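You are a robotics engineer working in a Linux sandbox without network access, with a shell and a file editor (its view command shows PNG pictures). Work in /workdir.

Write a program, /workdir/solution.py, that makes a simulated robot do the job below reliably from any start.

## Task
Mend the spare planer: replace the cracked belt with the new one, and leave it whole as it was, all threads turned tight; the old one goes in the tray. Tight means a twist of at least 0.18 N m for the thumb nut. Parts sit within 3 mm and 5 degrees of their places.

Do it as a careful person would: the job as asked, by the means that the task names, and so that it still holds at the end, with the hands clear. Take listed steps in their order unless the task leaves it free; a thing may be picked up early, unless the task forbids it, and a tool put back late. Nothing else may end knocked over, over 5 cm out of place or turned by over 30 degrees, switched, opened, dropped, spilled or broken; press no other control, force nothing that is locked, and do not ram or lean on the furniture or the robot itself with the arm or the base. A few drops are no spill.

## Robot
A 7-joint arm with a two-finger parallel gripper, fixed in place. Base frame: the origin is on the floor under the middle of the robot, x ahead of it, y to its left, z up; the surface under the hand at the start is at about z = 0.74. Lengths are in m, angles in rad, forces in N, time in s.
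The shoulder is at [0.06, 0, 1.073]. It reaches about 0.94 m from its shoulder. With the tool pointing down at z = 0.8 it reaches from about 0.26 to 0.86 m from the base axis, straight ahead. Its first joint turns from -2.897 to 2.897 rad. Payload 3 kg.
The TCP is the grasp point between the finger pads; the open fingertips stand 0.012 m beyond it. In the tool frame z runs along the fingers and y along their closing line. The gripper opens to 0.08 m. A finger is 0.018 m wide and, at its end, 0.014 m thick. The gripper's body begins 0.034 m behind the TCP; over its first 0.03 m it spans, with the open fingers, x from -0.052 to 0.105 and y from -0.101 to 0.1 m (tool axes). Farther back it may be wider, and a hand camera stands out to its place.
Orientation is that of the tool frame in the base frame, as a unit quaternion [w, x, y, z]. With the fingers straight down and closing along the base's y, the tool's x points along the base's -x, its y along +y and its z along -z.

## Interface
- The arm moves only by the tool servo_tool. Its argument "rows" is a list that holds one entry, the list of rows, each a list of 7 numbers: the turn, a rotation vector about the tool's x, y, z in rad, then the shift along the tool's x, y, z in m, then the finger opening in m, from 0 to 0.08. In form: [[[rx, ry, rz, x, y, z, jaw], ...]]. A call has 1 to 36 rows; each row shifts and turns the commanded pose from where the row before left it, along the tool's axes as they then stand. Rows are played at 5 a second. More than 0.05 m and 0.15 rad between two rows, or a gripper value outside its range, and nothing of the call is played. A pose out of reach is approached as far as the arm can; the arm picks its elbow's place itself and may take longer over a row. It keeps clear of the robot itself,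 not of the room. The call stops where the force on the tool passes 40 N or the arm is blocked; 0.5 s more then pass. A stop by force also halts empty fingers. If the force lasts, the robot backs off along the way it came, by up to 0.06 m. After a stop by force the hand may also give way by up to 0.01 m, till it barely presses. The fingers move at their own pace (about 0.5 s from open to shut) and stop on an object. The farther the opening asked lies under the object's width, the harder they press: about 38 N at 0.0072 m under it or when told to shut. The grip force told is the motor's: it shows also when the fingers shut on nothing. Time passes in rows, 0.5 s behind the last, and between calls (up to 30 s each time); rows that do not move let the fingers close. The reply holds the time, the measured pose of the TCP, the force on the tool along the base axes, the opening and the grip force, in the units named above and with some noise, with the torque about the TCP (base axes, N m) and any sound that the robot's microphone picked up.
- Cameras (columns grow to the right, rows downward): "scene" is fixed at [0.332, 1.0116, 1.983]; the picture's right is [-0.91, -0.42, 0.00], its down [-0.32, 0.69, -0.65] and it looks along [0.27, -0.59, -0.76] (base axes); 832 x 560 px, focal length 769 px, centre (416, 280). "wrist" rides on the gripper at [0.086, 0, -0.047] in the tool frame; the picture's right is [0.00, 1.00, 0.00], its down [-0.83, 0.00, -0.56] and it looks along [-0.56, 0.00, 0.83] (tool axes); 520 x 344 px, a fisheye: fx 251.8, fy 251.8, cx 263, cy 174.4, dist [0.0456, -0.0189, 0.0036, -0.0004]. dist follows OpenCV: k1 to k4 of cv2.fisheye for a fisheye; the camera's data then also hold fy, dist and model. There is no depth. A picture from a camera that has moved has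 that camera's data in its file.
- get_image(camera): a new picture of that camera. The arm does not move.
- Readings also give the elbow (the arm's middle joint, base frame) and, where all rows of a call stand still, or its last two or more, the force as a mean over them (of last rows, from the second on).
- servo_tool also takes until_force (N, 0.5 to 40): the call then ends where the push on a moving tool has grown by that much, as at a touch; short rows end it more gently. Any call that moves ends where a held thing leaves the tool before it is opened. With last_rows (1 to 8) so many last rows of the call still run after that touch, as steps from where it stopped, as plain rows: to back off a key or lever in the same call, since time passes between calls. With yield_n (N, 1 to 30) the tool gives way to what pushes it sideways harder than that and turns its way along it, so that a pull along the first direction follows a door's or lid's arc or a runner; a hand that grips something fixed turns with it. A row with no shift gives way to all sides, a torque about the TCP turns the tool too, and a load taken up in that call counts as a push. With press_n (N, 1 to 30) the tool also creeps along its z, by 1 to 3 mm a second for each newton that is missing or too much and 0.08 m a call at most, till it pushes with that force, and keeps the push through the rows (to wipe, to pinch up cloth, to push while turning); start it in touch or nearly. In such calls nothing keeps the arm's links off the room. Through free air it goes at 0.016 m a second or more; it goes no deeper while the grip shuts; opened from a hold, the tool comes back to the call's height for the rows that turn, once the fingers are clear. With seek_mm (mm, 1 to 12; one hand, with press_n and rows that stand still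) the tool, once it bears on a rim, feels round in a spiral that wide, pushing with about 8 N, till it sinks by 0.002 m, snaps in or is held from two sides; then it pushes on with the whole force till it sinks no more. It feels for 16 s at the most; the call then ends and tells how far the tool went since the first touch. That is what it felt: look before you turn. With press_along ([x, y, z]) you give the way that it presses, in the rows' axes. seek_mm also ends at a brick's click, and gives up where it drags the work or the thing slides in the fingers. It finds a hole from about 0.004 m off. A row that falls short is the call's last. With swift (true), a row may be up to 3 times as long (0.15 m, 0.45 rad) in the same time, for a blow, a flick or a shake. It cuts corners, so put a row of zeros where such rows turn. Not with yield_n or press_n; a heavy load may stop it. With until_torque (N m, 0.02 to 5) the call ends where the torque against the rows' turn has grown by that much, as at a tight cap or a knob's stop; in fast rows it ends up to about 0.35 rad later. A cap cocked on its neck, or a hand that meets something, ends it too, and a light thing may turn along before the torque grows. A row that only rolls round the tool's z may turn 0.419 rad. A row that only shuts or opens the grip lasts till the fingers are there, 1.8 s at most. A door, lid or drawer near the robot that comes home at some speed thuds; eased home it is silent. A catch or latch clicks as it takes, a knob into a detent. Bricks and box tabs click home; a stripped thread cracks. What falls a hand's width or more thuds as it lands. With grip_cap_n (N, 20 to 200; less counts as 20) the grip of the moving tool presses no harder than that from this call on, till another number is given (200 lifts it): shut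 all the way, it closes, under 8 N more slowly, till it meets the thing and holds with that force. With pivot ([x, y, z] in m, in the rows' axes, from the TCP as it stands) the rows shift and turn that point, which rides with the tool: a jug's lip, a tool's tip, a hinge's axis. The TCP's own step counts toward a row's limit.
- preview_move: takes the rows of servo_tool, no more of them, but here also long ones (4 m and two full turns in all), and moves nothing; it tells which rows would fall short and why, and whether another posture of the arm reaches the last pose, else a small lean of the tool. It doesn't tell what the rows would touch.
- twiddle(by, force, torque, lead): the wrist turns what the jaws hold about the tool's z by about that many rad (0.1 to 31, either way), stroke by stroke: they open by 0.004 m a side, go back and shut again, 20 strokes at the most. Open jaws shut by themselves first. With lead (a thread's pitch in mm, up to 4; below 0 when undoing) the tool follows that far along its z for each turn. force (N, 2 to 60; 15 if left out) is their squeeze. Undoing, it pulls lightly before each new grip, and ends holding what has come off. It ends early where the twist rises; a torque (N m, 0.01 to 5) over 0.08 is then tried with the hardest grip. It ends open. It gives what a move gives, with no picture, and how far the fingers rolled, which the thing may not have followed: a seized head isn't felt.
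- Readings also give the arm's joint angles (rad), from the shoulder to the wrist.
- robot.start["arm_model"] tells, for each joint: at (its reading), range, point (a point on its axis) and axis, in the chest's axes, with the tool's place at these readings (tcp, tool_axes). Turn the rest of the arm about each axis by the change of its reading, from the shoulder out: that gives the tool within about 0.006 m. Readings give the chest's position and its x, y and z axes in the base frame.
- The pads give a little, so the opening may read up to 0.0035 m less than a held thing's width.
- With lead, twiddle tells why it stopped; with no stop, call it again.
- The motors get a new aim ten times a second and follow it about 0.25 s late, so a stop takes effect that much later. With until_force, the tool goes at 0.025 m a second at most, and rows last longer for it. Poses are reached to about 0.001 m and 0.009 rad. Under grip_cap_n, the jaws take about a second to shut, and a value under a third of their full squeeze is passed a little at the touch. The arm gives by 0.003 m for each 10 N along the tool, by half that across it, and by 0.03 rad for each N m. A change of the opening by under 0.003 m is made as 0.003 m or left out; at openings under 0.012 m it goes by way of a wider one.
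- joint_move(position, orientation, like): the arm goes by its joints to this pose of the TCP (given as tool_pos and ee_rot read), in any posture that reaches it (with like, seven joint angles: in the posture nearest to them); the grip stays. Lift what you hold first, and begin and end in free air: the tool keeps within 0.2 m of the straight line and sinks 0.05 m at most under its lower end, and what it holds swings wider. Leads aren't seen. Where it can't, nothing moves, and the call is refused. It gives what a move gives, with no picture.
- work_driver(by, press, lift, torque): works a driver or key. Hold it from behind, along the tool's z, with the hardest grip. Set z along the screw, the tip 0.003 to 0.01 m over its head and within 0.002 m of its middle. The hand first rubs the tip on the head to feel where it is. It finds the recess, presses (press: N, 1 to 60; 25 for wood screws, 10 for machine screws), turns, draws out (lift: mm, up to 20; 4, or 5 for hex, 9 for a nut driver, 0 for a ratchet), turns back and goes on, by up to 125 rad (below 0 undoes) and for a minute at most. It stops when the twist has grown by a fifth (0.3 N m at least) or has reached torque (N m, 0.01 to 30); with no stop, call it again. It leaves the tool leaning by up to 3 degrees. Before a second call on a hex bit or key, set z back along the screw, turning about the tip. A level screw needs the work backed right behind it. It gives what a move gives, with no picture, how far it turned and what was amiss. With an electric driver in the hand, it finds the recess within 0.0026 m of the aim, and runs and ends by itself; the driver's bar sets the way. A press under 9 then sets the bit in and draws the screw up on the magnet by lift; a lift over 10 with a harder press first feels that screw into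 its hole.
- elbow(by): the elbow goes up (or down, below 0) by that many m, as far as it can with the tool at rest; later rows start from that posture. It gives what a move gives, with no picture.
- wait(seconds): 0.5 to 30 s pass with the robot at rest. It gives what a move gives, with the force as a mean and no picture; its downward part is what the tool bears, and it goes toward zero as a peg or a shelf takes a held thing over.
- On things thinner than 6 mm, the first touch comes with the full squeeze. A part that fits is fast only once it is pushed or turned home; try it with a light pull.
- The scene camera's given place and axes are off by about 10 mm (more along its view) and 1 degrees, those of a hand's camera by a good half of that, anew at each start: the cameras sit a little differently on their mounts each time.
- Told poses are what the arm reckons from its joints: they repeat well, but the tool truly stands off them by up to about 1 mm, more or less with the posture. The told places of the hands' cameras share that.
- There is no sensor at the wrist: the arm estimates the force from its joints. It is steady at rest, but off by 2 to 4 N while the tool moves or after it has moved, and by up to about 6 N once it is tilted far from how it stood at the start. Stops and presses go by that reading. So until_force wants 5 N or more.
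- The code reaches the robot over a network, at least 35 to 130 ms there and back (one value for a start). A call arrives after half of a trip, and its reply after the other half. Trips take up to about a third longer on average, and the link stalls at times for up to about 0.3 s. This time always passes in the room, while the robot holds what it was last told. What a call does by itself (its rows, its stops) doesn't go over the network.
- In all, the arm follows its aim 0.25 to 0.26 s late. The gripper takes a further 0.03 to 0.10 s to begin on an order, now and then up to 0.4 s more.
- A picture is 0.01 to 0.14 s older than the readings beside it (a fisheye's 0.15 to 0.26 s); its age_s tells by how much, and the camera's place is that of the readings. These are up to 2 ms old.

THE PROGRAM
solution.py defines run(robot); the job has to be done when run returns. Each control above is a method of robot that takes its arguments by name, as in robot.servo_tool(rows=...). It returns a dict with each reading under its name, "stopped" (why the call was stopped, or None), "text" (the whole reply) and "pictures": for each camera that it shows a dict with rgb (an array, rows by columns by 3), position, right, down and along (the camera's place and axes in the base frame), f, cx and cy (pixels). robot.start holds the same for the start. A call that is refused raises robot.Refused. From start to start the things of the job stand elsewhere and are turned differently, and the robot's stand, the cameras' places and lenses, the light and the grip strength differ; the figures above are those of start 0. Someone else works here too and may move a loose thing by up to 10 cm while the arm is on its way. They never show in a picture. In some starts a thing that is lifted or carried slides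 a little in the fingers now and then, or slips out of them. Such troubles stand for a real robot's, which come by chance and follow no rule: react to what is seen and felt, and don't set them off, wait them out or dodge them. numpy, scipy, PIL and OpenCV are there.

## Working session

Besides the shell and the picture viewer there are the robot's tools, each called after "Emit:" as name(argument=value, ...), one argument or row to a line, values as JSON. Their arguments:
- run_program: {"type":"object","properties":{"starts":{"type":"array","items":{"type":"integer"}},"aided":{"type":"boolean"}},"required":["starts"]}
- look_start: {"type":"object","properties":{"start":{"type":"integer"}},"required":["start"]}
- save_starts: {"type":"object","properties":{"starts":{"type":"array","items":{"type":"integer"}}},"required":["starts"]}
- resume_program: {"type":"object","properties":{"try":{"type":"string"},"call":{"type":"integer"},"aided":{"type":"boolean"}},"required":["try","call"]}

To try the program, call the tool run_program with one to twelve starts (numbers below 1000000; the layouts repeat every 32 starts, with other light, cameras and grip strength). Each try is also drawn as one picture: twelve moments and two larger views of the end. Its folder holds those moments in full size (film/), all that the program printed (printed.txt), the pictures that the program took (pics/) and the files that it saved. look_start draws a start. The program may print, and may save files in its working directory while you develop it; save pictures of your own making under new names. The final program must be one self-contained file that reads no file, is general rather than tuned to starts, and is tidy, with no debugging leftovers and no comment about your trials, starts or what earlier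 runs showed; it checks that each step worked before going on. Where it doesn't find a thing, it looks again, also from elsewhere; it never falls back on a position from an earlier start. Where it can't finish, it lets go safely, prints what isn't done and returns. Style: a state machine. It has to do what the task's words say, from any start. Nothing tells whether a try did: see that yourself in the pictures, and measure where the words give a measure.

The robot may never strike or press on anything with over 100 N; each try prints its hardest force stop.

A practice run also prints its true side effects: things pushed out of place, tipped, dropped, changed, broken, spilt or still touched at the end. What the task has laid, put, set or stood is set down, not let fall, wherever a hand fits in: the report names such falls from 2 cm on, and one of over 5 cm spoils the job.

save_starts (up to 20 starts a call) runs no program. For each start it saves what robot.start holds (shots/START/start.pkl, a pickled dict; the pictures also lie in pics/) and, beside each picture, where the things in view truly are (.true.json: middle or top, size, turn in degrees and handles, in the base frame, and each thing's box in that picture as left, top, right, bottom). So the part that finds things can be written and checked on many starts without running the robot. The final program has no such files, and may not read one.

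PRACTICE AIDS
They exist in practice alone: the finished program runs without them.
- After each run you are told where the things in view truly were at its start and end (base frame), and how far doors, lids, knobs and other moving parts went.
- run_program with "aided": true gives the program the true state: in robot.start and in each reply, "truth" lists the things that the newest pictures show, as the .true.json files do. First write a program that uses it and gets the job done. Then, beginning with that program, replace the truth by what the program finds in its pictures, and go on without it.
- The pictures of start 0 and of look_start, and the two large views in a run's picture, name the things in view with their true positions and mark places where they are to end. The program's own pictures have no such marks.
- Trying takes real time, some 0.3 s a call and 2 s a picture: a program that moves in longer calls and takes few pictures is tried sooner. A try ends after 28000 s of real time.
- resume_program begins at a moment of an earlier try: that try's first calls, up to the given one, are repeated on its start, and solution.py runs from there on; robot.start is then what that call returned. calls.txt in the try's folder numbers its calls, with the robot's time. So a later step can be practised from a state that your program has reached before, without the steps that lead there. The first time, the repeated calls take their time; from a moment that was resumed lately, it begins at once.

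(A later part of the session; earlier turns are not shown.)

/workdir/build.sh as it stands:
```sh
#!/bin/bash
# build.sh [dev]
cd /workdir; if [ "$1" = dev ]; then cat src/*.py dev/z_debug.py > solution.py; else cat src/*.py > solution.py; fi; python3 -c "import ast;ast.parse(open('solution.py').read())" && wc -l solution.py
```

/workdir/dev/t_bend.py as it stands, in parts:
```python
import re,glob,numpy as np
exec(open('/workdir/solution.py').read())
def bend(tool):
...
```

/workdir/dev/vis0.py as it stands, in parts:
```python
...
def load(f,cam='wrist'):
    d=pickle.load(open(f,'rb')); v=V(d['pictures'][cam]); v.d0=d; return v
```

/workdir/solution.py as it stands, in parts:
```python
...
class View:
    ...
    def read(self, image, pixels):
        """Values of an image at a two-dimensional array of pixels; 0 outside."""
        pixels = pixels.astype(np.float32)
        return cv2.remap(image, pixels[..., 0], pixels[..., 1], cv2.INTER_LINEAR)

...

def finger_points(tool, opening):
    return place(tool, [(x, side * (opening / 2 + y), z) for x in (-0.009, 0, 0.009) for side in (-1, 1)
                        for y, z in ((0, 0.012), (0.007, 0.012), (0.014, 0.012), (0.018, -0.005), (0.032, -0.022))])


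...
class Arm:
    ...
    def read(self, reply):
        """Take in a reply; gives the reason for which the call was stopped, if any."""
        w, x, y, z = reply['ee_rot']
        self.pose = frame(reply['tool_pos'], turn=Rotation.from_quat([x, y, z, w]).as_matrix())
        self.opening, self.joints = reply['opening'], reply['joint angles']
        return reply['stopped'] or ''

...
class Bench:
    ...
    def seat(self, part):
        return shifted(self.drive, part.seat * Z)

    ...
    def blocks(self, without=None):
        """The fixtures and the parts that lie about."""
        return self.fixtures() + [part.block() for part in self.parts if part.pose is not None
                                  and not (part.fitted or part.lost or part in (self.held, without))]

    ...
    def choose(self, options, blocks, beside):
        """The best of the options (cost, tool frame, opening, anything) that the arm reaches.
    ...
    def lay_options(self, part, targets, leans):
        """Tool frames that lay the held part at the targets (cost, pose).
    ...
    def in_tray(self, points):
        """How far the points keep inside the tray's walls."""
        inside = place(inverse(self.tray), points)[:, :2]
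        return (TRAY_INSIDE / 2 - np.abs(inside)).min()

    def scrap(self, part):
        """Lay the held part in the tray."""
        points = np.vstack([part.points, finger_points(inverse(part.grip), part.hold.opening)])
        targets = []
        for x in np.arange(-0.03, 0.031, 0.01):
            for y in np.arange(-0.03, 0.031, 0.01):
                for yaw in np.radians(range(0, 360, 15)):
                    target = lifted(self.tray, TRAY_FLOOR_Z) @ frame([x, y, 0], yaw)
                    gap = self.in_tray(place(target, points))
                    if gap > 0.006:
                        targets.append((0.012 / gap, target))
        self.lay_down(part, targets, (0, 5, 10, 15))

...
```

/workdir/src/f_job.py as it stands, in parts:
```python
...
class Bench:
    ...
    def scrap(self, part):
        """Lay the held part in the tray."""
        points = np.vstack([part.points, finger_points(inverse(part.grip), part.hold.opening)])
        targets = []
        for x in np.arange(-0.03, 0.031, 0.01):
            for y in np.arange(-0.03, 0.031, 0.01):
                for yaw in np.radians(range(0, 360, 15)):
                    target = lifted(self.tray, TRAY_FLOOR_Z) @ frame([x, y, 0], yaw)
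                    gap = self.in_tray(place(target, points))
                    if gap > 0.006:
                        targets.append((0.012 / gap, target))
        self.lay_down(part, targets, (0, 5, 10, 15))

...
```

View /workdir/v/tray4.png

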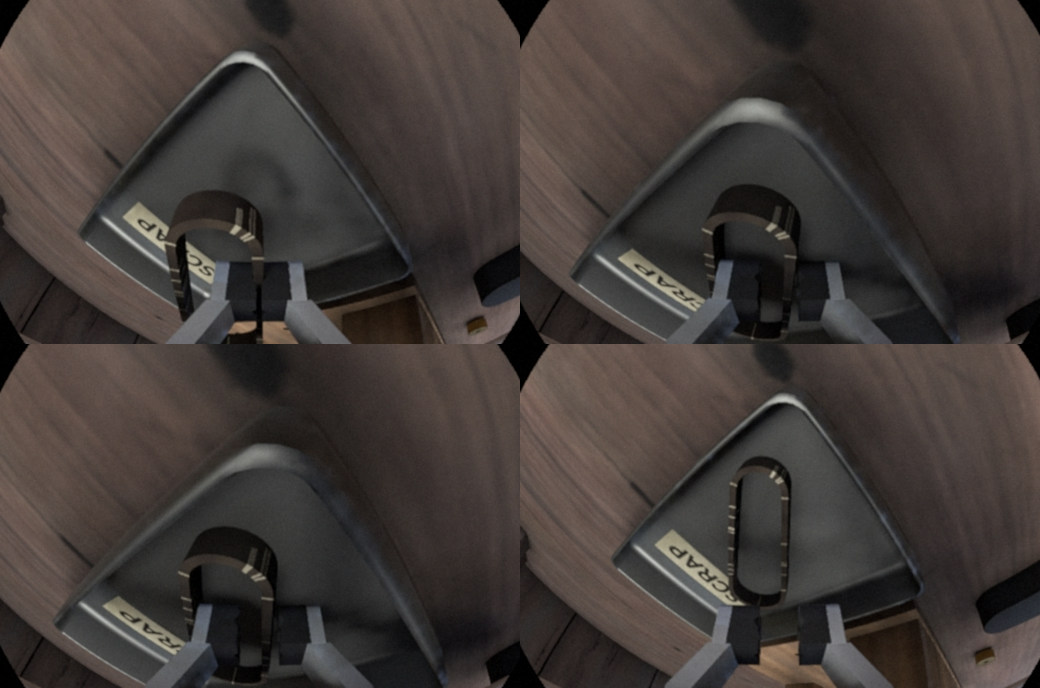

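```bash
cd /workdir && cat > dev/t_scrap.py <<'EOF'
import pickle,glob,numpy as np,sys
src=open('/workdir/solution.py').read()
class R:
    Refused=RuntimeError
    start=dict(tool_pos=[.35,-.28,1.17],ee_rot=[0,0,1,0],opening=.08,stopped=None,**{'joint angles':[0]*7})
seen=set()
for f in sorted(glob.glob('/workdir/runs/0[34]*/state_*_scrap_old_belt.pkl')):
    s=pickle.load(open(f,'rb')); key=tuple((s['drive'][:2,3]*50).round())
    if key in seen or np.hypot(*(s['tray'][:2,3]-[.06,0]))<.78 or s['parts'][2][3] is None: continue
    seen.add(key); out=[]
    for w in ('0.012','0.03','0.05'):
        g={}; exec(src.replace('(0.012 / gap, target)',f'({w} / gap, target)'),g)
        j=g['Job'](R()); j.drive,j.tray,j.card=s['drive'],s['tray'],s['card']
        for p,(pose,lost,fitted,grip) in zip(j.parts,s['parts']): p.pose,p.lost,p.fitted,p.grip=pose,lost,fitted,grip
        b=j.old_belt; j.held=b; b.hold=g['Hold'](0,None,.014); j.arm.can_reach=lambda t:True
        j.arm.aim=j.seat(b)@g['inverse'](b.grip)
        def lay(part,targets,leans):
            bl=j.blocks(); tool,t=j.choose(j.lay_options(part,targets,leans),bl,bl)
            out.append('w %s lean %2.0f finger gap %4.1f belt gap %4.1f str %.3f'%(w,np.degrees(g['lean_of'](tool)),1e3*j.in_tray(g['finger_points'](tool,.014)),1e3*j.in_tray(g['place'](t,part.points)),g['stretch'](tool)))
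        j.lay_down=lay; j.scrap(b)
    print(f.split('/')[-2],' | '.join(out))
EOF
python3 dev/t_scrap.py
```

```text
031_start11 w 0.012 lean  0 finger gap 17.2 belt gap 21.6 str 0.692 | w 0.03 lean  0 finger gap 17.2 belt gap 21.6 str 0.692 | w 0.05 lean  0 finger gap 17.2 belt gap 21.6 str 0.692
031_start16 w 0.012 lean  0 finger gap 14.6 belt gap 17.3 str 0.703 | w 0.03 lean  0 finger gap 14.6 belt gap 17.3 str 0.703 | w 0.05 lean  0 finger gap 14.6 belt gap 17.3 str 0.703
031_start4 w 0.012 lean 10 finger gap  4.5 belt gap 13.0 str 0.707 | w 0.03 lean 15 finger gap  9.6 belt gap 17.3 str 0.695 | w 0.05 lean 15 finger gap  9.6 belt gap 17.3 str 0.695
032_start37 w 0.012 lean  0 finger gap 17.2 belt gap 21.6 str 0.689 | w 0.03 lean  0 finger gap 17.2 belt gap 21.6 str 0.689 | w 0.05 lean  0 finger gap 17.2 belt gap 21.6 str 0.689
032_start41 w 0.012 lean 10 finger gap 10.8 belt gap 17.3 str 0.703 | w 0.03 lean 10 finger gap 10.8 belt gap 17.3 str 0.703 | w 0.05 lean 10 finger gap 10.8 belt gap 17.3 str 0.703
032_start45 w 0.012 lean  0 finger gap 14.6 belt gap 17.3 str 0.706 | w 0.03 lean  0 finger gap 14.6 belt gap 17.3 str 0.706 | w 0.05 lean  0 finger gap 14.6 belt gap 17.3 str 0.706
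033_start52 w 0.012 lean  0 finger gap 18.4 belt gap 13.0 str 0.692 | w 0.03 lean  0 finger gap 18.5 belt gap 17.3 str 0.693 | w 0.05 lean  0 finger gap 18.5 belt gap 17.3 str 0.693
036_start60 w 0.012 lean 15 finger gap  9.7 belt gap 17.3 str 0.701 | w 0.03 lean 15 finger gap  9.7 belt gap 17.3 str 0.701 | w 0.05 lean 15 finger gap  9.7 belt gap 17.3 str 0.701
```

```bash
cd /workdir && sed -i 's/targets.append((0.012 \/ gap, target))/targets.append((0.03 \/ gap, target))/' src/f_job.py && ./build.sh && awk 'length>120' solution.py | wc -l && grep -niE "pickle|open\(|truth|debug|trial|start [0-9]|run [0-9]|TODO|log\(" solution.py; python3 -m pyflakes solution.py 2>/dev/null; sed -n 1,40p solution.py; cp solution.py dev/final_042.py
```

```text
2004 solution.py
0
238:        return ramp(np.log(self.map('tints')[..., 2] + 10), np.log(170), np.log(30))
246:        return np.maximum(np.log(200 / (self.map('tints')[..., 2] + 10)), 0) / 0.75 + 0.4 * self.map('dull')
252:        depth = cv2.morphologyEx(cv2.morphologyEx(np.log(bright + 10), cv2.MORPH_OPEN, speck), cv2.MORPH_BLACKHAT, band)
299:    hues = np.log(colours[:, ::2] / colours[:, 1:2])
"""Replace the drive belt of the spare planer.

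A state machine takes off the thumb nut and the belt cover, lays the cracked belt in the
scrap tray, fits the new belt, and puts cover and nut back.  All places come from the
pictures: outlines of the parts are fitted to the edges that the hand camera sees.

Frames are 4x4 matrices.  A part's frame has its origin in its underside, on the axis of
the stud; x runs from the large pulley to the small one and z points up.
"""
from collections import Counter
from enum import Enum
from heapq import heappop, heappush
from itertools import product
from typing import NamedTuple

import cv2
import numpy as np
from scipy import ndimage
from scipy.spatial.transform import Rotation

# Heights in the base frame.
TABLE_Z = 0.740
TRAY_FLOOR_Z = 0.744
PLATE_Z = 0.896                 # the plate on which the cover sits

# The belt drive, with heights over the plate.
HALF_SPAN = 0.0406              # from the stud to either pulley
BELT_SEAT = 0.005
PULLEY_TOP = 0.020
NUT_SEAT = 0.025
STUD_TOP = 0.037
THREAD = 0.006                  # how far the nut travels on its thread
LEAD = 0.001                    # and how far in one turn
DRIVE_SKEW = np.radians(104)    # of the pulleys' line against the short side of the cradle

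TRAY_INSIDE = np.array([0.174, 0.124])
TRAY_HEIGHT = 0.03
CARD_SIZE = (0.42, 0.297)       # the instruction card that stands on the table
CARD_LEAN = np.radians(60)
TABLE_COLOUR = np.array([108.0, 94.0, 92.0])
```

Emit:
run_program(
  starts=[71,72,73,74,75,76,77,78,79,80,81,82],
  aided=false,
)

```text
start 71: the program ran to its end; ended at 695 s after 234 calls; force stops 0; side effects: none; picture: runs/042_start71/film.png
truly, at the start (base frame, m): belt middle [0.717, 0.323, 0.746], turned -10.0 degrees; belt cover middle [0.744, -0.02, 0.908], turned -76.0 degrees; thumb nut middle [0.743, -0.017, 0.928], turned -90.0 degrees; service scrap top [0.768, -0.31, 0.744], turned -88.0 degrees
truly, at the end (base frame, m): belt cover middle [0.743, -0.021, 0.908], turned -76.0 degrees; thumb nut middle [0.743, -0.018, 0.928], turned 121.0 degrees; cracked belt middle [0.772, -0.331, 0.75], turned 1.0 degrees; service scrap top [0.768, -0.31, 0.744], turned -88.0 degrees; spare planer middle [0.792, -0.036, 0.846], turned -90.0 degrees
The planer has its new belt.

start 72: the program ran to its end; ended at 740 s after 236 calls; force stops 0; side effects: none; picture: runs/042_start72/film.png
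truly, at the start (base frame, m): belt middle [0.77, 0.27, 0.746], turned 111.0 degrees; belt cover middle [0.694, -0.02, 0.908], turned -76.0 degrees; thumb nut middle [0.693, -0.017, 0.928], turned -90.0 degrees; service scrap top [0.718, -0.31, 0.744], turned -88.0 degrees
truly, at the end (base frame, m): belt cover middle [0.693, -0.02, 0.908], turned -75.0 degrees; thumb nut middle [0.692, -0.017, 0.928], turned -133.0 degrees; cracked belt middle [0.711, -0.331, 0.75], turned 1.0 degrees; service scrap top [0.718, -0.31, 0.744], turned -88.0 degrees; spare planer middle [0.741, -0.034, 0.846], turned -90.0 degrees
The planer has its new belt.

start 73: the program ran to its end; ended at 866 s after 317 calls; force stops 0; side effects: none; picture: runs/042_start73/film.png
truly, at the start (base frame, m): belt middle [0.728, -0.329, 0.746], turned 66.0 degrees; belt cover middle [0.547, -0.576, 0.908], turned -121.0 degrees; thumb nut middle [0.548, -0.573, 0.928], turned -135.0 degrees; service scrap top [0.359, -0.798, 0.744], turned -133.0 degrees
truly, at the end (base frame, m): belt cover middle [0.547, -0.575, 0.908], turned -121.0 degrees; thumb nut middle [0.548, -0.572, 0.928], turned -177.0 degrees; cracked belt middle [0.341, -0.794, 0.75], turned -14.0 degrees; service scrap top [0.359, -0.797, 0.744], turned -133.0 degrees; spare planer middle [0.571, -0.619, 0.846], turned -135.0 degrees
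Trouble in "put the new belt on the pulleys": the part has slipped out of the fingers
The planer has its new belt.

start 74: the program ran to its end; ended at 869 s after 276 calls; force stops 0; side effects: none; picture: runs/042_start74/film.png
truly, at the start (base frame, m): belt middle [0.813, 0.198, 0.746], turned -45.0 degrees; belt cover middle [0.744, -0.02, 0.908], turned -76.0 degrees; thumb nut middle [0.743, -0.017, 0.928], turned -90.0 degrees; service scrap top [0.768, -0.31, 0.744], turned -88.0 degrees
truly, at the end (base frame, m): belt cover middle [0.744, -0.02, 0.908], turned -76.0 degrees; thumb nut middle [0.744, -0.017, 0.928], turned -55.0 degrees; cracked belt middle [0.761, -0.331, 0.75], turned 1.0 degrees; service scrap top [0.768, -0.31, 0.744], turned -88.0 degrees; spare planer middle [0.792, -0.035, 0.846], turned -90.0 degrees
Trouble in "lay the belt cover aside": the part has slipped out of the fingers
The planer has its new belt.

start 75: the program ran to its end; ended at 700 s after 235 calls; force stops 0; side effects: none; picture: runs/042_start75/film.png
truly, at the start (base frame, m): belt middle [0.71, 0.247, 0.746], turned -175.0 degrees; belt cover middle [0.744, -0.07, 0.908], turned -76.0 degrees; thumb nut middle [0.743, -0.067, 0.928], turned -90.0 degrees; service scrap top [0.768, -0.36, 0.744], turned -88.0 degrees
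truly, at the end (base frame, m): belt cover middle [0.743, -0.07, 0.908], turned -76.0 degrees; thumb nut middle [0.742, -0.067, 0.928], turned 120.0 degrees; cracked belt middle [0.761, -0.37, 0.75], turned 29.0 degrees; service scrap top [0.768, -0.36, 0.744], turned -88.0 degrees; spare planer middle [0.791, -0.084, 0.846], turned -90.0 degrees
The planer has its new belt.

start 76: the program ran to its end; ended at 754 s after 287 calls; force stops 0; side effects: none; picture: runs/042_start76/film.png
truly, at the start (base frame, m): belt middle [0.584, 0.086, 0.746], turned -30.0 degrees; belt cover middle [0.694, -0.12, 0.908], turned -76.0 degrees; thumb nut middle [0.693, -0.117, 0.928], turned -90.0 degrees; service scrap top [0.718, -0.41, 0.744], turned -88.0 degrees
truly, at the end (base frame, m): belt cover middle [0.693, -0.12, 0.908], turned -75.0 degrees; thumb nut middle [0.692, -0.118, 0.928], turned 138.0 degrees; cracked belt middle [0.71, -0.431, 0.75], turned 1.0 degrees; service scrap top [0.718, -0.41, 0.744], turned -88.0 degrees; spare planer middle [0.741, -0.135, 0.846], turned -90.0 degrees
Trouble in "put the belt cover back": the belt cover does not sit on its plate
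The planer has its new belt.

start 77: the program ran to its end; ended at 740 s after 264 calls; force stops 0; side effects: none; picture: runs/042_start77/film.png
truly, at the start (base frame, m): belt middle [0.659, 0.175, 0.746], turned 46.0 degrees; belt cover middle [0.744, -0.12, 0.908], turned -76.0 degrees; thumb nut middle [0.743, -0.117, 0.928], turned -90.0 degrees; service scrap top [0.768, -0.41, 0.744], turned -88.0 degrees
truly, at the end (base frame, m): belt cover middle [0.745, -0.121, 0.908], turned -76.0 degrees; thumb nut middle [0.745, -0.118, 0.928], turned -48.0 degrees; cracked belt middle [0.752, -0.42, 0.75], turned 31.0 degrees; service scrap top [0.768, -0.41, 0.744], turned -88.0 degrees; spare planer middle [0.794, -0.136, 0.846], turned -90.0 degrees
Trouble in "put the new belt on the pulleys": the part has slipped out of the fingers
The planer has its new belt.

start 78: the program ran to its end; ended at 712 s after 235 calls; force stops 0; side effects: none; picture: runs/042_start78/film.png
truly, at the start (base frame, m): belt middle [0.793, 0.273, 0.746], turned 125.0 degrees; belt cover middle [0.744, -0.02, 0.908], turned -76.0 degrees; thumb nut middle [0.743, -0.017, 0.928], turned -90.0 degrees; service scrap top [0.768, -0.31, 0.744], turned -88.0 degrees; spare planer middle [0.792, -0.035, 0.846], turned -90.0 degrees
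truly, at the end (base frame, m): belt cover middle [0.743, -0.02, 0.908], turned -76.0 degrees; thumb nut middle [0.742, -0.017, 0.928], turned 126.0 degrees; cracked belt middle [0.77, -0.33, 0.75], turned 2.0 degrees; service scrap top [0.768, -0.31, 0.744], turned -88.0 degrees; spare planer middle [0.791, -0.034, 0.846], turned -90.0 degrees
The planer has its new belt.

start 79: the program ran to its end; ended at 714 s after 235 calls; force stops 0; side effects: none; picture: runs/042_start79/film.png
truly, at the start (base frame, m): belt middle [0.679, 0.426, 0.746], turned 36.0 degrees; belt cover middle [0.744, 0.03, 0.908], turned -76.0 degrees; thumb nut middle [0.743, 0.033, 0.928], turned -90.0 degrees; service scrap top [0.768, -0.26, 0.744], turned -88.0 degrees
truly, at the end (base frame, m): belt cover middle [0.743, 0.029, 0.908], turned -76.0 degrees; thumb nut middle [0.742, 0.032, 0.928], turned -57.0 degrees; cracked belt middle [0.759, -0.265, 0.75], turned 33.0 degrees; service scrap top [0.768, -0.26, 0.744], turned -88.0 degrees; spare planer middle [0.791, 0.015, 0.846], turned -90.0 degrees
The planer has its new belt.

start 80: the program ran to its end; ended at 872 s after 302 calls; force stops 0; side effects: none; picture: runs/042_start80/film.png
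truly, at the start (base frame, m): belt middle [0.748, 0.352, 0.746], turned 161.0 degrees; belt cover middle [0.794, -0.02, 0.908], turned -76.0 degrees; thumb nut middle [0.793, -0.017, 0.928], turned -90.0 degrees; service scrap top [0.818, -0.31, 0.744], turned -88.0 degrees
truly, at the end (base frame, m): belt cover middle [0.793, -0.021, 0.908], turned -76.0 degrees; thumb nut middle [0.792, -0.018, 0.928], turned 24.0 degrees; cracked belt middle [0.802, -0.322, 0.75], turned 29.0 degrees; service scrap top [0.818, -0.31, 0.744], turned -88.0 degrees; spare planer middle [0.841, -0.035, 0.846], turned -90.0 degrees
Trouble in "lay the belt cover aside": the part has slipped out of the fingers
Trouble in "put the thumb nut on its stud": the part has slipped out of the fingers
Trouble in "take the thumb nut": the fingers have not got the thumb nut
The planer has its new belt.

start 81: the program ran to its end; ended at 690 s after 234 calls; force stops 0; side effects: none; picture: runs/042_start81/film.png
truly, at the start (base frame, m): belt middle [0.818, 0.107, 0.746], turned -68.0 degrees; belt cover middle [0.694, -0.12, 0.908], turned -76.0 degrees; thumb nut middle [0.693, -0.117, 0.928], turned -90.0 degrees; service scrap top [0.718, -0.41, 0.744], turned -88.0 degrees
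truly, at the end (base frame, m): belt cover middle [0.693, -0.12, 0.908], turned -75.0 degrees; thumb nut middle [0.692, -0.116, 0.928], turned -44.0 degrees; cracked belt middle [0.72, -0.429, 0.75], turned 3.0 degrees; service scrap top [0.718, -0.41, 0.744], turned -88.0 degrees; spare planer middle [0.741, -0.134, 0.846], turned -90.0 degrees
The planer has its new belt.

start 82: the program ran to its end; ended at 2316 s after 1096 calls; force stops 0; side effects: none; picture: runs/042_start82/film.png
truly, at the start (base frame, m): belt middle [0.604, 0.151, 0.746], turned 79.0 degrees; belt cover middle [0.744, 0.03, 0.908], turned -76.0 degrees; thumb nut middle [0.743, 0.033, 0.928], turned -90.0 degrees; service scrap top [0.768, -0.26, 0.744], turned -88.0 degrees
truly, at the end (base frame, m): belt cover middle [0.744, 0.032, 0.908], turned -74.0 degrees; thumb nut middle [0.676, 0.036, 0.752], turned -88.0 degrees; cracked belt middle [0.772, -0.279, 0.75], turned 4.0 degrees; service scrap top [0.768, -0.26, 0.744], turned -88.0 degrees; spare planer middle [0.793, 0.018, 0.846], turned -89.0 degrees
Trouble in "put the thumb nut on its stud": the part has slipped out of the fingers
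Trouble in "take the thumb nut": the fingers came down on something at the thumb nut
Trouble in "take the thumb nut": the fingers came down on something at the thumb nut
Trouble in "take the thumb nut": the fingers came down on something at the thumb nut
Trouble in "take the thumb nut": the thumb nut does not stay where it is seen
Trouble in "take the thumb nut": the fingers came down on something at the thumb nut
Trouble in "take the thumb nut": the thumb nut does not stay where it is seen
Trouble in "take the thumb nut": the thumb nut does not stay where it is seen
Not done: take the thumb nut; put the thumb nut on its stud; turn the thumb nut tight
```

```bash
cd /workdir; ls runs/042_start82 | head; ls runs/042_start82/pics | wc -l; ls runs/042_start82/pics | grep png | tail -5; grep -n "joint_move" runs/042_start82/calls.txt
```

```text
calls.txt
film
film.png
pics
printed.txt
solution.py
564
981_wrist.png
985_wrist.png
992_wrist.png
995_wrist.png
998_wrist.png
277:277 616.1 s joint_move
307:307 678.5 s joint_move
349:349 760.4 s joint_move
396:396 856.0 s joint_move
446:446 971.6 s joint_move
490:490 1055.0 s joint_move
583:583 1248.3 s joint_move
666:666 1430.5 s joint_move
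723:723 1556.4 s joint_move
856:856 1816.6 s joint_move
895:895 1913.3 s joint_move
935:935 1991.2 s joint_move
966:966 2058.2 s joint_move
1095:1095 2315.4 s joint_move
```

View /workdir/runs/042_start82/film.png

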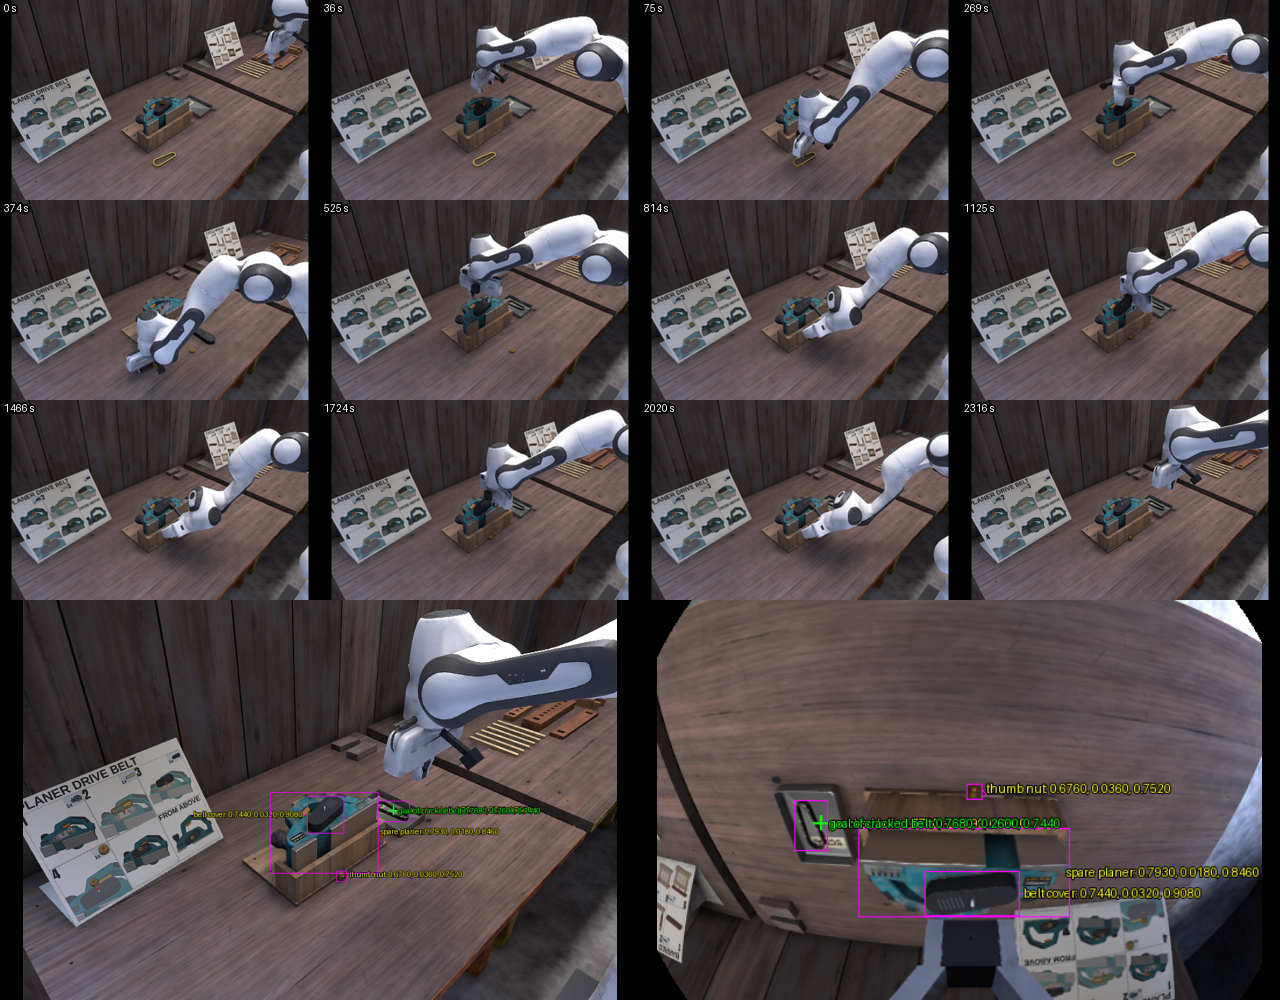

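```bash
cd /workdir && sed -n '225,350p' runs/042_start82/calls.txt | awk '{printf "%s:%s:%s ", $1,$2,substr($4,1,4)} END{print ""}'; ls runs/042_start82/pics | grep png | sort -n | tr '\n' ' ' | sed 's/_wrist.png//g'; cat runs/042_start82/pics/981_wrist.json; cat src/c_find.py
```

```text
225:520.6:serv 226:521.7:wait 227:521.8:get_ 228:525.2:serv 229:526.3:wait 230:526.3:get_ 231:526.5:prev 232:530.1:serv 233:531.2:wait 234:531.2:get_ 235:532.6:serv 236:534.8:serv 237:536.4:serv 238:537.2:serv 239:539.0:serv 240:539.9:serv 241:541.6:serv 242:543.1:serv 243:544.5:serv 244:545.6:wait 245:545.6:get_ 246:548.5:serv 247:549.5:wait 248:549.6:get_ 249:552.4:serv 250:553.5:wait 251:553.6:get_ 252:557.2:serv 253:558.2:wait 254:558.3:get_ 255:561.3:serv 256:562.4:wait 257:562.4:get_ 258:565.4:serv 259:566.5:wait 260:566.6:get_ 261:572.6:prev 262:582.7:serv 263:583.8:wait 264:583.8:get_ 265:587.2:prev 266:588.8:elbo 267:589.8:serv 268:590.8:wait 269:590.9:get_ 270:592.8:serv 271:595.2:serv 272:595.9:serv 273:597.6:serv 274:599.8:serv 275:600.7:elbo 276:612.1:serv 277:616.1:join 278:619.5:serv 279:620.6:wait 280:620.7:get_ 281:623.7:serv 282:624.7:wait 283:624.8:get_ 284:627.8:serv 285:628.9:wait 286:629.0:get_ 287:631.8:serv 288:632.9:wait 289:633.0:get_ 290:636.2:serv 291:637.2:wait 292:637.5:get_ 293:640.5:serv 294:641.6:wait 295:641.6:get_ 296:647.2:prev 297:655.1:serv 298:656.1:wait 299:656.2:get_ 300:658.4:serv 301:659.4:serv 302:660.1:serv 303:662.6:serv 304:665.5:serv 305:666.4:elbo 306:676.8:serv 307:678.5:join 308:681.9:serv 309:683.0:wait 310:683.1:get_ 311:686.1:serv 312:687.1:wait 313:687.2:get_ 314:690.2:serv 315:691.2:wait 316:691.3:get_ 317:694.1:serv 318:695.2:wait 319:695.2:get_ 320:698.4:serv 321:699.5:wait 322:699.6:get_ 323:702.6:serv 324:703.6:wait 325:703.7:get_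 326:709.5:prev 327:719.8:serv 328:720.8:wait 329:720.9:get_ 330:722.9:serv 331:725.1:serv 332:731.3:serv 333:732.2:serv 334:735.2:serv 335:736.9:elbo 336:742.0:serv 337:743.0:wait 338:743.1:get_ 339:746.1:serv 340:747.2:wait 341:747.2:get_ 342:748.1:elbo 343:750.9:serv 344:752.0:wait 345:752.0:get_ 346:754.6:elbo 347:755.5:elbo 348:757.9:serv 349:760.4:join 350:763.5:serv 
000_scene.png 000 004 007 011 015 019 023 026 030 033 037 041 045 048 052 056 060 063 067 071 076 093 101 105 109 120 127 132 135 139 150 158 162 165 169 178 181 184 188 191 194 198 208 216 221 224 228 232 241 248 253 256 260 264 275 278 282 285 288 291 296 301 313 316 319 322 325 328 333 344 347 351 354 357 360 364 374 377 381 388 391 395 399 403 408 413 422 426 430 438 441 444 448 457 460 464 467 470 473 478 490 493 496 499 502 505 510 515 519 528 535 538 542 545 548 552 555 558 561 564 567 570 575 578 581 584 587 590 593 597 601 604 607 610 613 616 620 624 633 636 639 642 645 648 651 655 659 662 665 668 671 674 678 681 684 687 690 693 696 701 710 717 720 723 726 729 734 737 740 743 746 749 752 756 760 764 776 779 782 785 788 791 795 799 802 805 808 811 814 819 822 825 828 831 834 837 841 844 847 850 853 856 859 864 867 870 873 876 879 882 886 889 892 895 898 901 904 913 916 919 922 925 928 931 935 944 952 955 958 961 964 968 977 981 985 992 995 998 1003 1008 1017 1024 1027 1030 1033 1036 1040 1043 1046 1049 1052 1055 1058 1063 1066 1069 1072 1075 1078 1081 1085 1088 1091 1094 1097 1100 1103 1107 1110 1114 1117 1120 1123 1126 1130 1133 1136 1139 1142 1145 1148 {"position": [0.4126, 0.0231, 0.9868], "right": [-0.062, 0.9981, 0.0006], "down": [0.8226, 0.0509, 0.5664], "along": [0.5653, 0.0356, -0.8242], "f": 251.8, "cx": 263.0, "cy": 174.4, "fy": 251.8, "dist": [0.0456, -0.0189, 0.0036, -0.0004], "model":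 "fisheye", "age_s": 0.206}

# ------------------------------------------------------------------------------ searching

def plan_view(view, name, centre, z, half, cell):
    """A material's map on a square of the level z, seen from above, and the cells' places."""
    steps = np.arange(-half, half + cell / 2, cell)
    x, y = np.meshgrid(centre[0] + steps, centre[1] + steps)
    points = np.dstack([x, y, np.full_like(x, z)])
    return view.read(view.map(name) * view.map('clear'), view.project(points)), points


def peaks(score, count, spacing):
    """Rows and columns of the highest few places of a score, at least `spacing` cells apart."""
    score = score.copy()
    for _ in range(count):
        row, column = np.unravel_index(score.argmax(), score.shape)
        yield row, column
        cv2.circle(score, (int(column), int(row)), spacing, -9.0, -1)


def rectangle(x0, x1, y0, y1):
    return np.array([[x0, y0, 0], [x1, y0, 0], [x1, y1, 0], [x0, y1, 0]], float)


class Pattern:
    """How a thing looks from above: a figure of its material in a surround of something else.

    Figure and surround are lists of (outline, 1 to add it or 0 to cut it out), at the height `level`.
    """

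    def __init__(self, shape, material, level, figure, surround, cell, yaws, least):
        self.shape, self.material, self.level, self.cell = shape, material, level, cell
        self.figure, self.surround, self.yaws, self.least = figure, surround, np.radians(yaws), least
        self.size = max(np.linalg.norm(outline, axis=1).max() for outline, _ in figure + surround)

    def kernel(self, yaw):
        half = int(self.size / self.cell) + 2
        layers = []
        for outlines in (self.figure, self.surround):
            layer = np.zeros((2 * half + 1,) * 2, np.uint8)
            for outline, value in outlines:
                corners = place(frame(yaw=yaw), outline)[:, :2] / self.cell + half
                cv2.fillPoly(layer, [(corners * 16).round().astype(np.int32)], 255 * value, cv2.LINE_8, 4)
            layers.append(layer.astype(np.float32) / layer.sum())
        return layers[0] - layers[1]

    def search(self, view, centre, z, radius, yaw=0.0, count=3):
        """Sightings (merit, pose, support) of the thing standing on the level z, best first."""
        image, points = plan_view(view, self.material, centre, z + self.level, radius + self.size, self.cell)
        scores = np.array([cv2.filter2D(image, -1, self.kernel(yaw + turn), borderType=cv2.BORDER_CONSTANT)
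                           for turn in self.yaws])
        best = scores.max(0) * (np.linalg.norm(points[..., :2] - centre[:2], axis=2) < radius)
        sightings = []
        for row, column in peaks(best, count, round(0.02 / self.cell)):
            if best[row, column] < self.least:
                break
            guess = frame([*points[row, column, :2], z], yaw + self.yaws[scores[:, row, column].argmax()])
            pose, backed = fit([view], self.shape, guess, FLAT, (7, 5, 3, 3, 2, 2))
            sightings.append((backed * np.sqrt(best[row, column]), pose, backed))
        return sorted(sightings, key=lambda sighting: -sighting[0])


NUT_PATTERN = Pattern(NUT, 'brass', 0.010, [(circle(0.012)[0], 1)], [(circle(0.028)[0], 1), (circle(0.019)[0], 0)],
                      0.0015, [0], 0.4)
TRAY_PATTERN = Pattern(TRAY, 'grey', 0.015, [(rectangle(-0.085, 0.085, -0.06, 0.06), 1)],
                       [(rectangle(-0.12, 0.12, -0.095, 0.095), 1), (rectangle(-0.097, 0.097, -0.072, 0.072), 0)],
                       0.004, range(-90, 90, 5), 0.4)
CARD_PATTERN = Pattern(CARD, 'white', 0.0, [(rectangle(0.002, 0.025, -0.2, 0.2), 1)],
                       [(rectangle(-0.03, 0.012, -0.26, 0.26), 1), (rectangle(-0.004, 0.02, -0.22, 0.22), 0)],
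                       0.005, range(-45, 46, 3), 0.25)


def housing_places(view, count=2):
    """Where a picture shows large patches of the planer's colour within the arm's reach."""
    cell = 0.01
    image, points = plan_view(view, 'housing', (0, 0), PLATE_Z - 0.02, 1.05, cell)
    score = cv2.GaussianBlur(image, (0, 0), 0.05 / cell)
    score *= np.abs(np.hypot(points[..., 0], points[..., 1]) - 0.68) < 0.35
    return [(score[at], points[at]) for at in peaks(score, count, round(0.25 / cell)) if score[at] > 0.04]


def find_drive(view, centre, radius=0.2):
    """The pose of the belt cover with the nut on it, and the support for it."""
    best = None, 0.0
    for _, nut, _ in NUT_PATTERN.search(view, centre, PLATE_Z + NUT_SEAT, radius, count=4):
        turns = [(0, 0, 0, 0, 0, yaw) for yaw in np.radians(np.arange(0, 360, 10))]
        pose, _ = fit_around([view], CLOSED_DRIVE, lifted(nut, PLATE_Z), turns, LEVEL, (7, 5, 5, 3))
        found = fit_around([view], CLOSED_DRIVE, pose, turns[::18], LEVEL, (10, 7, 5, 3, 3, 2))
        best = max(best, found, key=lambda pair: pair[1])
    return best


def calibrate_on_drive(views, drive):
    """The drive's pose and the camera's mount, from views of the closed drive; the first three are far ones.

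    The far views give a first shift of the camera, with which all edges are then fitted.
    """
    sightings = [(view, *find_drive(view, drive[:3, 3], 0.06)) for view in views[:3]]
    sightings = [(view, pose) for view, pose, backed in sightings if backed > 0.5]
    mount = views[0].mount
    if len(sightings) > 1:
        slopes = np.vstack([np.c_[X, Y, -view.camera[:3, :3]] for view, _ in sightings])
        x, y, *shift = np.linalg.lstsq(slopes, np.concatenate([pose[:3, 3] - PLATE_Z * Z for _, pose in sightings]))[0]
        drive, mount = frame([x, y, PLATE_Z], yaw_of(drive)), mount @ frame(shift)
    for view in views:
        view.mount = mount
    return calibrate(views, CLOSED_DRIVE, drive, mount, (24, 20, 16, 12, 8, 5, 3, 2, 2))


class Volume:
    """How much each cell of the space over the table looks like a material in three views at once.

    What lies inside the blocks belongs to them, as the planer's brass-coloured trigger does.
    """

    CELL = 0.003

    def __init__(self, views, material, centre, radius, blocks):
        half = max(radius, 0.11)
        self.low, high = np.r_[centre[:2] - half, TABLE_Z], np.r_[centre[:2] + half, PLATE_Z + 0.08]
        self.points = np.stack(np.meshgrid(*map(np.arange, self.low, high, [self.CELL] * 3), indexing='ij'), -1)
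        rows = self.points.reshape(len(self.points), -1, 3)
        likes = np.sort([view.read(view.map(material) * view.map('clear'), view.project(rows)) for view in views], 0)
        columns = self.points[:, :, 0].reshape(-1, 3)
        floor = bedrock(blocks, columns, 0.002)
        ceiling = (ground(blocks, columns, 0.05) + 0.06) * (np.linalg.norm((columns - centre)[:, :2], axis=1) < radius)
        heights = self.points[..., 2]
        floor, ceiling = (level.reshape(*heights.shape[:2], 1) for level in (floor, ceiling))
        self.values = (0.7 * likes[0] + 0.3 * likes[1]).reshape(heights.shape) * (heights >= floor)
        self.likely = heights < ceiling

    def score(self, part, turns, places):
        """How well poses of a part's middle put its figure on the material and its surround off it."""
        means = []
        for points in (part.figure, part.surround):
            cells = ((points - part.middle) @ turns.swapaxes(-1, -2) + places[..., None, :] - self.low) / self.CELL
            inside = np.clip((cells + 0.5).astype(np.int32), 0, np.array(self.values.shape) - 1)
            means.append((self.values[tuple(np.moveaxis(inside, -1, 0))].mean(-1), cells[..., 2].min(-1)))
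        (figure, lowest), (surround, _) = means
        return figure - surround - ramp(-lowest, 0.7, 3)

    def guesses(self, part, count=16, tries=40000):
        """Poses of a part that fit well: random ones, bettered by ever smaller changes."""
        random = np.random.default_rng(0)
        stands_out = np.maximum(self.values - ndimage.uniform_filter(self.values, (15, 15, 1)), 1e-4) * self.likely
        odds = stands_out.ravel().astype(float) ** 2
        seeds = random.choice(self.points.reshape(-1, 3), tries, p=odds / odds.sum())
        ways_to_lie = random.choice([(9, 0.02, 0.02), (9, 0.15, 0.4), (9, 0.15, 2), (9, 0.6, 0.6)], tries)
        turns = Rotation.from_euler('ZYX', random.normal(size=(tries, 3)) * ways_to_lie).as_matrix()
        places = seeds - np.einsum('nij,nj->ni', turns, random.choice(part.figure, tries) - part.middle)
        scores = self.score(part, turns, places)
        for keep, step in zip((500, 400, 300, 200, 150, 100, 80, 60), (6, 5, 4, 3, 3, 2, 2, 1)):
            best = unlike(scores, turns, places)[:keep]
            noise = random.normal(size=(len(best), 40, 6)) * step * [0.001, 0.001, 0.001, 0.05, 0.02, 0.02]
            noise[:, 0] = 0
            spins = Rotation.from_rotvec(noise[..., 3:].reshape(-1, 3)).as_matrix().reshape(-1, 40, 3, 3)
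            turns, places = turns[best, None] @ spins, places[best, None] + noise[..., :3]
            scores = self.score(part, turns, places)
            pick = np.arange(len(best)), scores.argmax(1)
            turns, places, scores = turns[pick], places[pick], scores[pick]
        chosen = []
        for k in unlike(scores, turns, places):
            if scores[k] > 0.06 and (np.linalg.norm(places[chosen] - places[k], axis=1) < 0.03).sum() < 4:
                chosen.append(k)
        return [frame(places[k], turn=turns[k]) @ frame(-part.middle) for k in chosen[:count]]


def unlike(scores, turns, places):
    """Indices of the best pose in each cell of place and tilt, best first."""
    order = np.argsort(-scores)
    cells = np.c_[places / 0.02, 3 * turns[:, :, 2] * np.sign(turns[:, 2:, 2])].round()[order]
    return order[np.sort(np.unique(cells, axis=0, return_index=True)[1])]


NUDGES = np.random.default_rng(0).normal(size=(12, 6)) * [0.004, 0.004, 0.004, 0.35, 0.12, 0.1]


def find_part(views, part, around, radius, blocks):
    """The pose in which the views show a part, however it lies, and the support for it.

    The last three views are searched; all of them judge.
    """
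    def judged(guess, step):
        """Merit, support and pose of a fit that begins at the guess, changed by the step."""
        middle = guess @ frame(part.middle)
        pose = align(views, part.shape, middle @ twist(step) @ frame(-part.middle), (0.01,) * 3 + (0.2,) * 3,
                     (7, 5, 3, 2), about=middle)
        figure, centre = place(pose, part.figure), place(pose, part.middle)
        if (figure[:, 2] < bedrock(blocks, figure) - 0.003).mean() > 0.25:
            return -np.inf, 0.0, pose
        hits, counts = np.array([tally(view, part.shape, pose) for view in views]).T
        hits *= 0.35 + 0.65 * ramp(volume.score(part, pose[:3, :3], centre), 0.05, 0.22)
        gap = abs(place(pose, part.points)[:, 2].min() - ground(blocks, centre[None])[0])
        afloat = ramp(gap, 0.0015, 0.004) * (gap < 0.008)
        shares = np.sort(hits / np.maximum(counts, 20))[len(views) // 3:]
        return hits.sum() - 0.4 * counts.sum() - 8 * len(views) * afloat, shares.mean(), pose

    def bettered(found):
        for steps in (part.look_alikes, NUDGES, part.look_alikes):
            found = max([found] + [judged(found[2], step) for step in steps], key=merit)
        return found

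    def merit(sighting):
        return sighting[0]

    volume, leaders = Volume(views[-3:], part.material, around, radius, blocks), []
    for found in sorted((judged(guess, np.zeros(6)) for guess in volume.guesses(part)), key=merit, reverse=True):
        if found[1] > 0.25 and all(apart(found[2], other[2])[0] > 0.03 for other in leaders):
            leaders.append(found)
    _, backed, pose = max(map(bettered, leaders[:2]), key=merit, default=(0, 0.0, None))
    return pose, backed
```

```bash
cd /workdir && sed -n 1,140p src/b_vision.py
```

```text
# ------------------------------------------------------------------------------ pictures

def ramp(value, low, high):
    """0 at `low`, 1 at `high`, and even between them."""
    return np.clip((value - low) / (high - low), 0, 1)


class View:
    """A picture with its camera.  `mount` corrects the camera's told place and `gains` its colours."""

    def __init__(self, picture, mount=None, gains=1.0, tool=None, opening=0.0):
        axes = np.array([picture['right'], picture['down'], picture['along']], float).T
        left, _, right = np.linalg.svd(axes)
        self.told = frame(picture['position'], turn=left @ right)
        self.mount = np.eye(4) if mount is None else mount
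        self.gains, self.tool, self.opening = gains, tool, opening
        self.focal = np.array([picture['f'], picture.get('fy', picture['f'])])
        self.centre = np.array([picture['cx'], picture['cy']]) - 0.5
        self.dist = picture.get('dist')
        self.rgb = cv2.GaussianBlur(np.asarray(picture['rgb'], np.float32), (0, 0), 0.6)
        self.maps = {}

    @property
    def camera(self):
        return self.told @ self.mount

    @property
    def eye(self):
        return self.camera[:3, 3]

    def pixels(self, seen):
        """Pixels of points that are given in the camera's frame."""
        if self.dist is None:
            return seen[..., :2] / np.maximum(seen[..., 2:], 1e-6) * self.focal + self.centre
        radius = np.hypot(seen[..., 0], seen[..., 1]) + 1e-12
        angle = np.minimum(np.arctan2(radius, seen[..., 2]), 1.8)
        bent = angle * np.polyval([*self.dist[::-1], 1.0], angle ** 2)
        return seen[..., :2] * (bent / radius)[..., None] * self.focal + self.centre

    def project(self, points):
        return self.pixels(place(inverse(self.camera), points))

    def read(self, image, pixels):
        """Values of an image at a two-dimensional array of pixels; 0 outside."""
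        pixels = pixels.astype(np.float32)
        return cv2.remap(image, pixels[..., 0], pixels[..., 1], cv2.INTER_LINEAR)

    def map(self, name):
        """How much each pixel looks like a material, from 0 to 1, as the method `_name` tells."""
        if name not in self.maps:
            self.maps[name] = getattr(self, '_' + name)().astype(np.float32)
        return self.maps[name]

    def _tints(self):
        """Per pixel: red over green, green over blue, and brightness."""
        r, g, b = np.moveaxis(self.rgb * self.gains, 2, 0)
        return np.dstack([(r - g) / (r + g + 16), (g - b) / (g + b + 16), np.maximum(np.maximum(r, g), b)])

    def _yellow(self):
        red, yellow, _ = np.moveaxis(self.map('tints'), 2, 0)
        return ramp(yellow - 0.8 * np.abs(red - 0.04), 0.04, 0.22)

    def _brass(self):
        red, yellow, bright = np.moveaxis(self.map('tints'), 2, 0)
        glare = 0.1 * ramp(bright, 150, 240)
        return ramp(yellow + glare - 0.9 * np.maximum(np.abs(red - 0.04) - 0.04, 0), 0.09, 0.22)

    def _teal(self):
        red, yellow, _ = np.moveaxis(self.map('tints'), 2, 0)
        return ramp(-red - np.abs(yellow + 0.06), 0.03, 0.25)

    def _black(self):
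        red, yellow, bright = np.moveaxis(self.map('tints'), 2, 0)
        return ramp(red + yellow, 0.03, -0.035) * ramp(yellow - red, 0.07, 0.025) * ramp(bright, 170, 70)

    def _dark(self):
        return ramp(np.log(self.map('tints')[..., 2] + 10), np.log(170), np.log(30))

    def _dull(self):
        red, yellow, _ = np.moveaxis(self.map('tints'), 2, 0)
        return ramp(np.hypot(red - 0.035, yellow - 0.025), 0.13, 0.045)

    def _rubber(self):
        """Not bounded by 1, so that an edge between two dark things shows as well."""
        return np.maximum(np.log(200 / (self.map('tints')[..., 2] + 10)), 0) / 0.75 + 0.4 * self.map('dull')

    def _streak(self):
        """Narrow dull bands that are darker than what lies on both sides of them."""
        bright = self.map('tints')[..., 2]
        speck, band = (cv2.getStructuringElement(cv2.MORPH_ELLIPSE, (size, size)) for size in (3, 21))
        depth = cv2.morphologyEx(cv2.morphologyEx(np.log(bright + 10), cv2.MORPH_OPEN, speck), cv2.MORPH_BLACKHAT, band)
        return ramp(depth, 0.05, 0.3) * (0.2 + 0.8 * self.map('dull')) * ramp(bright, 130, 80)

    def _grey(self):
        red, yellow, _ = np.moveaxis(self.map('tints'), 2, 0)
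        return ramp(np.abs(red + 0.005), 0.06, 0.025) * ramp(yellow, 0.16, 0.1)

    def _white(self):
        return self.map('grey') * ramp(self.map('tints')[..., 2], 60, 105)

    def _table(self):
        red, yellow, bright = np.moveaxis(self.map('tints'), 2, 0)
        return ramp(np.abs(red - 0.06), 0.055, 0.04) * ramp(np.abs(yellow - 0.01), 0.08, 0.06) * (bright > 30)

    def _housing(self):
        red, yellow, _ = np.moveaxis(self.map('tints'), 2, 0)
        return ramp(-red - np.abs(yellow + 0.06), 0.12, 0.3)

    def _clear(self):
        """1 where the lens shows the room, 0 outside its circle and on the robot's hand."""
        clear = self.map('lens').copy()
        if self.tool is not None:
            for side in (-1, 1):
                for outline in FINGER:
                    corners = [[x, side * (self.opening / 2 + y), z] for x, y, z in outline]
                    hull = cv2.convexHull(self.project(place(self.tool, corners)).round().astype(np.int32))
                    cv2.fillConvexPoly(clear, hull, 0.0)
            clear[-24:] = 0
        return cv2.erode(clear, np.ones((5, 5), np.uint8))

    def _lens(self):
        rows, columns = self.rgb.shape[:2]
        lens = np.zeros((rows, columns))
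        lens[3:-3, 3:-3] = 1
        if self.dist is not None:
            v, u = np.mgrid[:rows, :columns]
            lens *= np.hypot(u - self.centre[0], v - self.centre[1]) < 1.02 * self.focal[0]
        return lens


def colour_gains(views, points):
    """Gains that undo the camera's cast and exposure, judged by the commonest colour at points of the table."""
    colours = []
    for view in views:
        pixels = view.project(points)[None]
        colours.append(view.read(view.rgb, pixels)[view.read(view.map('clear'), pixels) > 0.99])
    colours = np.vstack(colours + [TABLE_COLOUR]) + 1.0
    hues = np.log(colours[:, ::2] / colours[:, 1:2])
```

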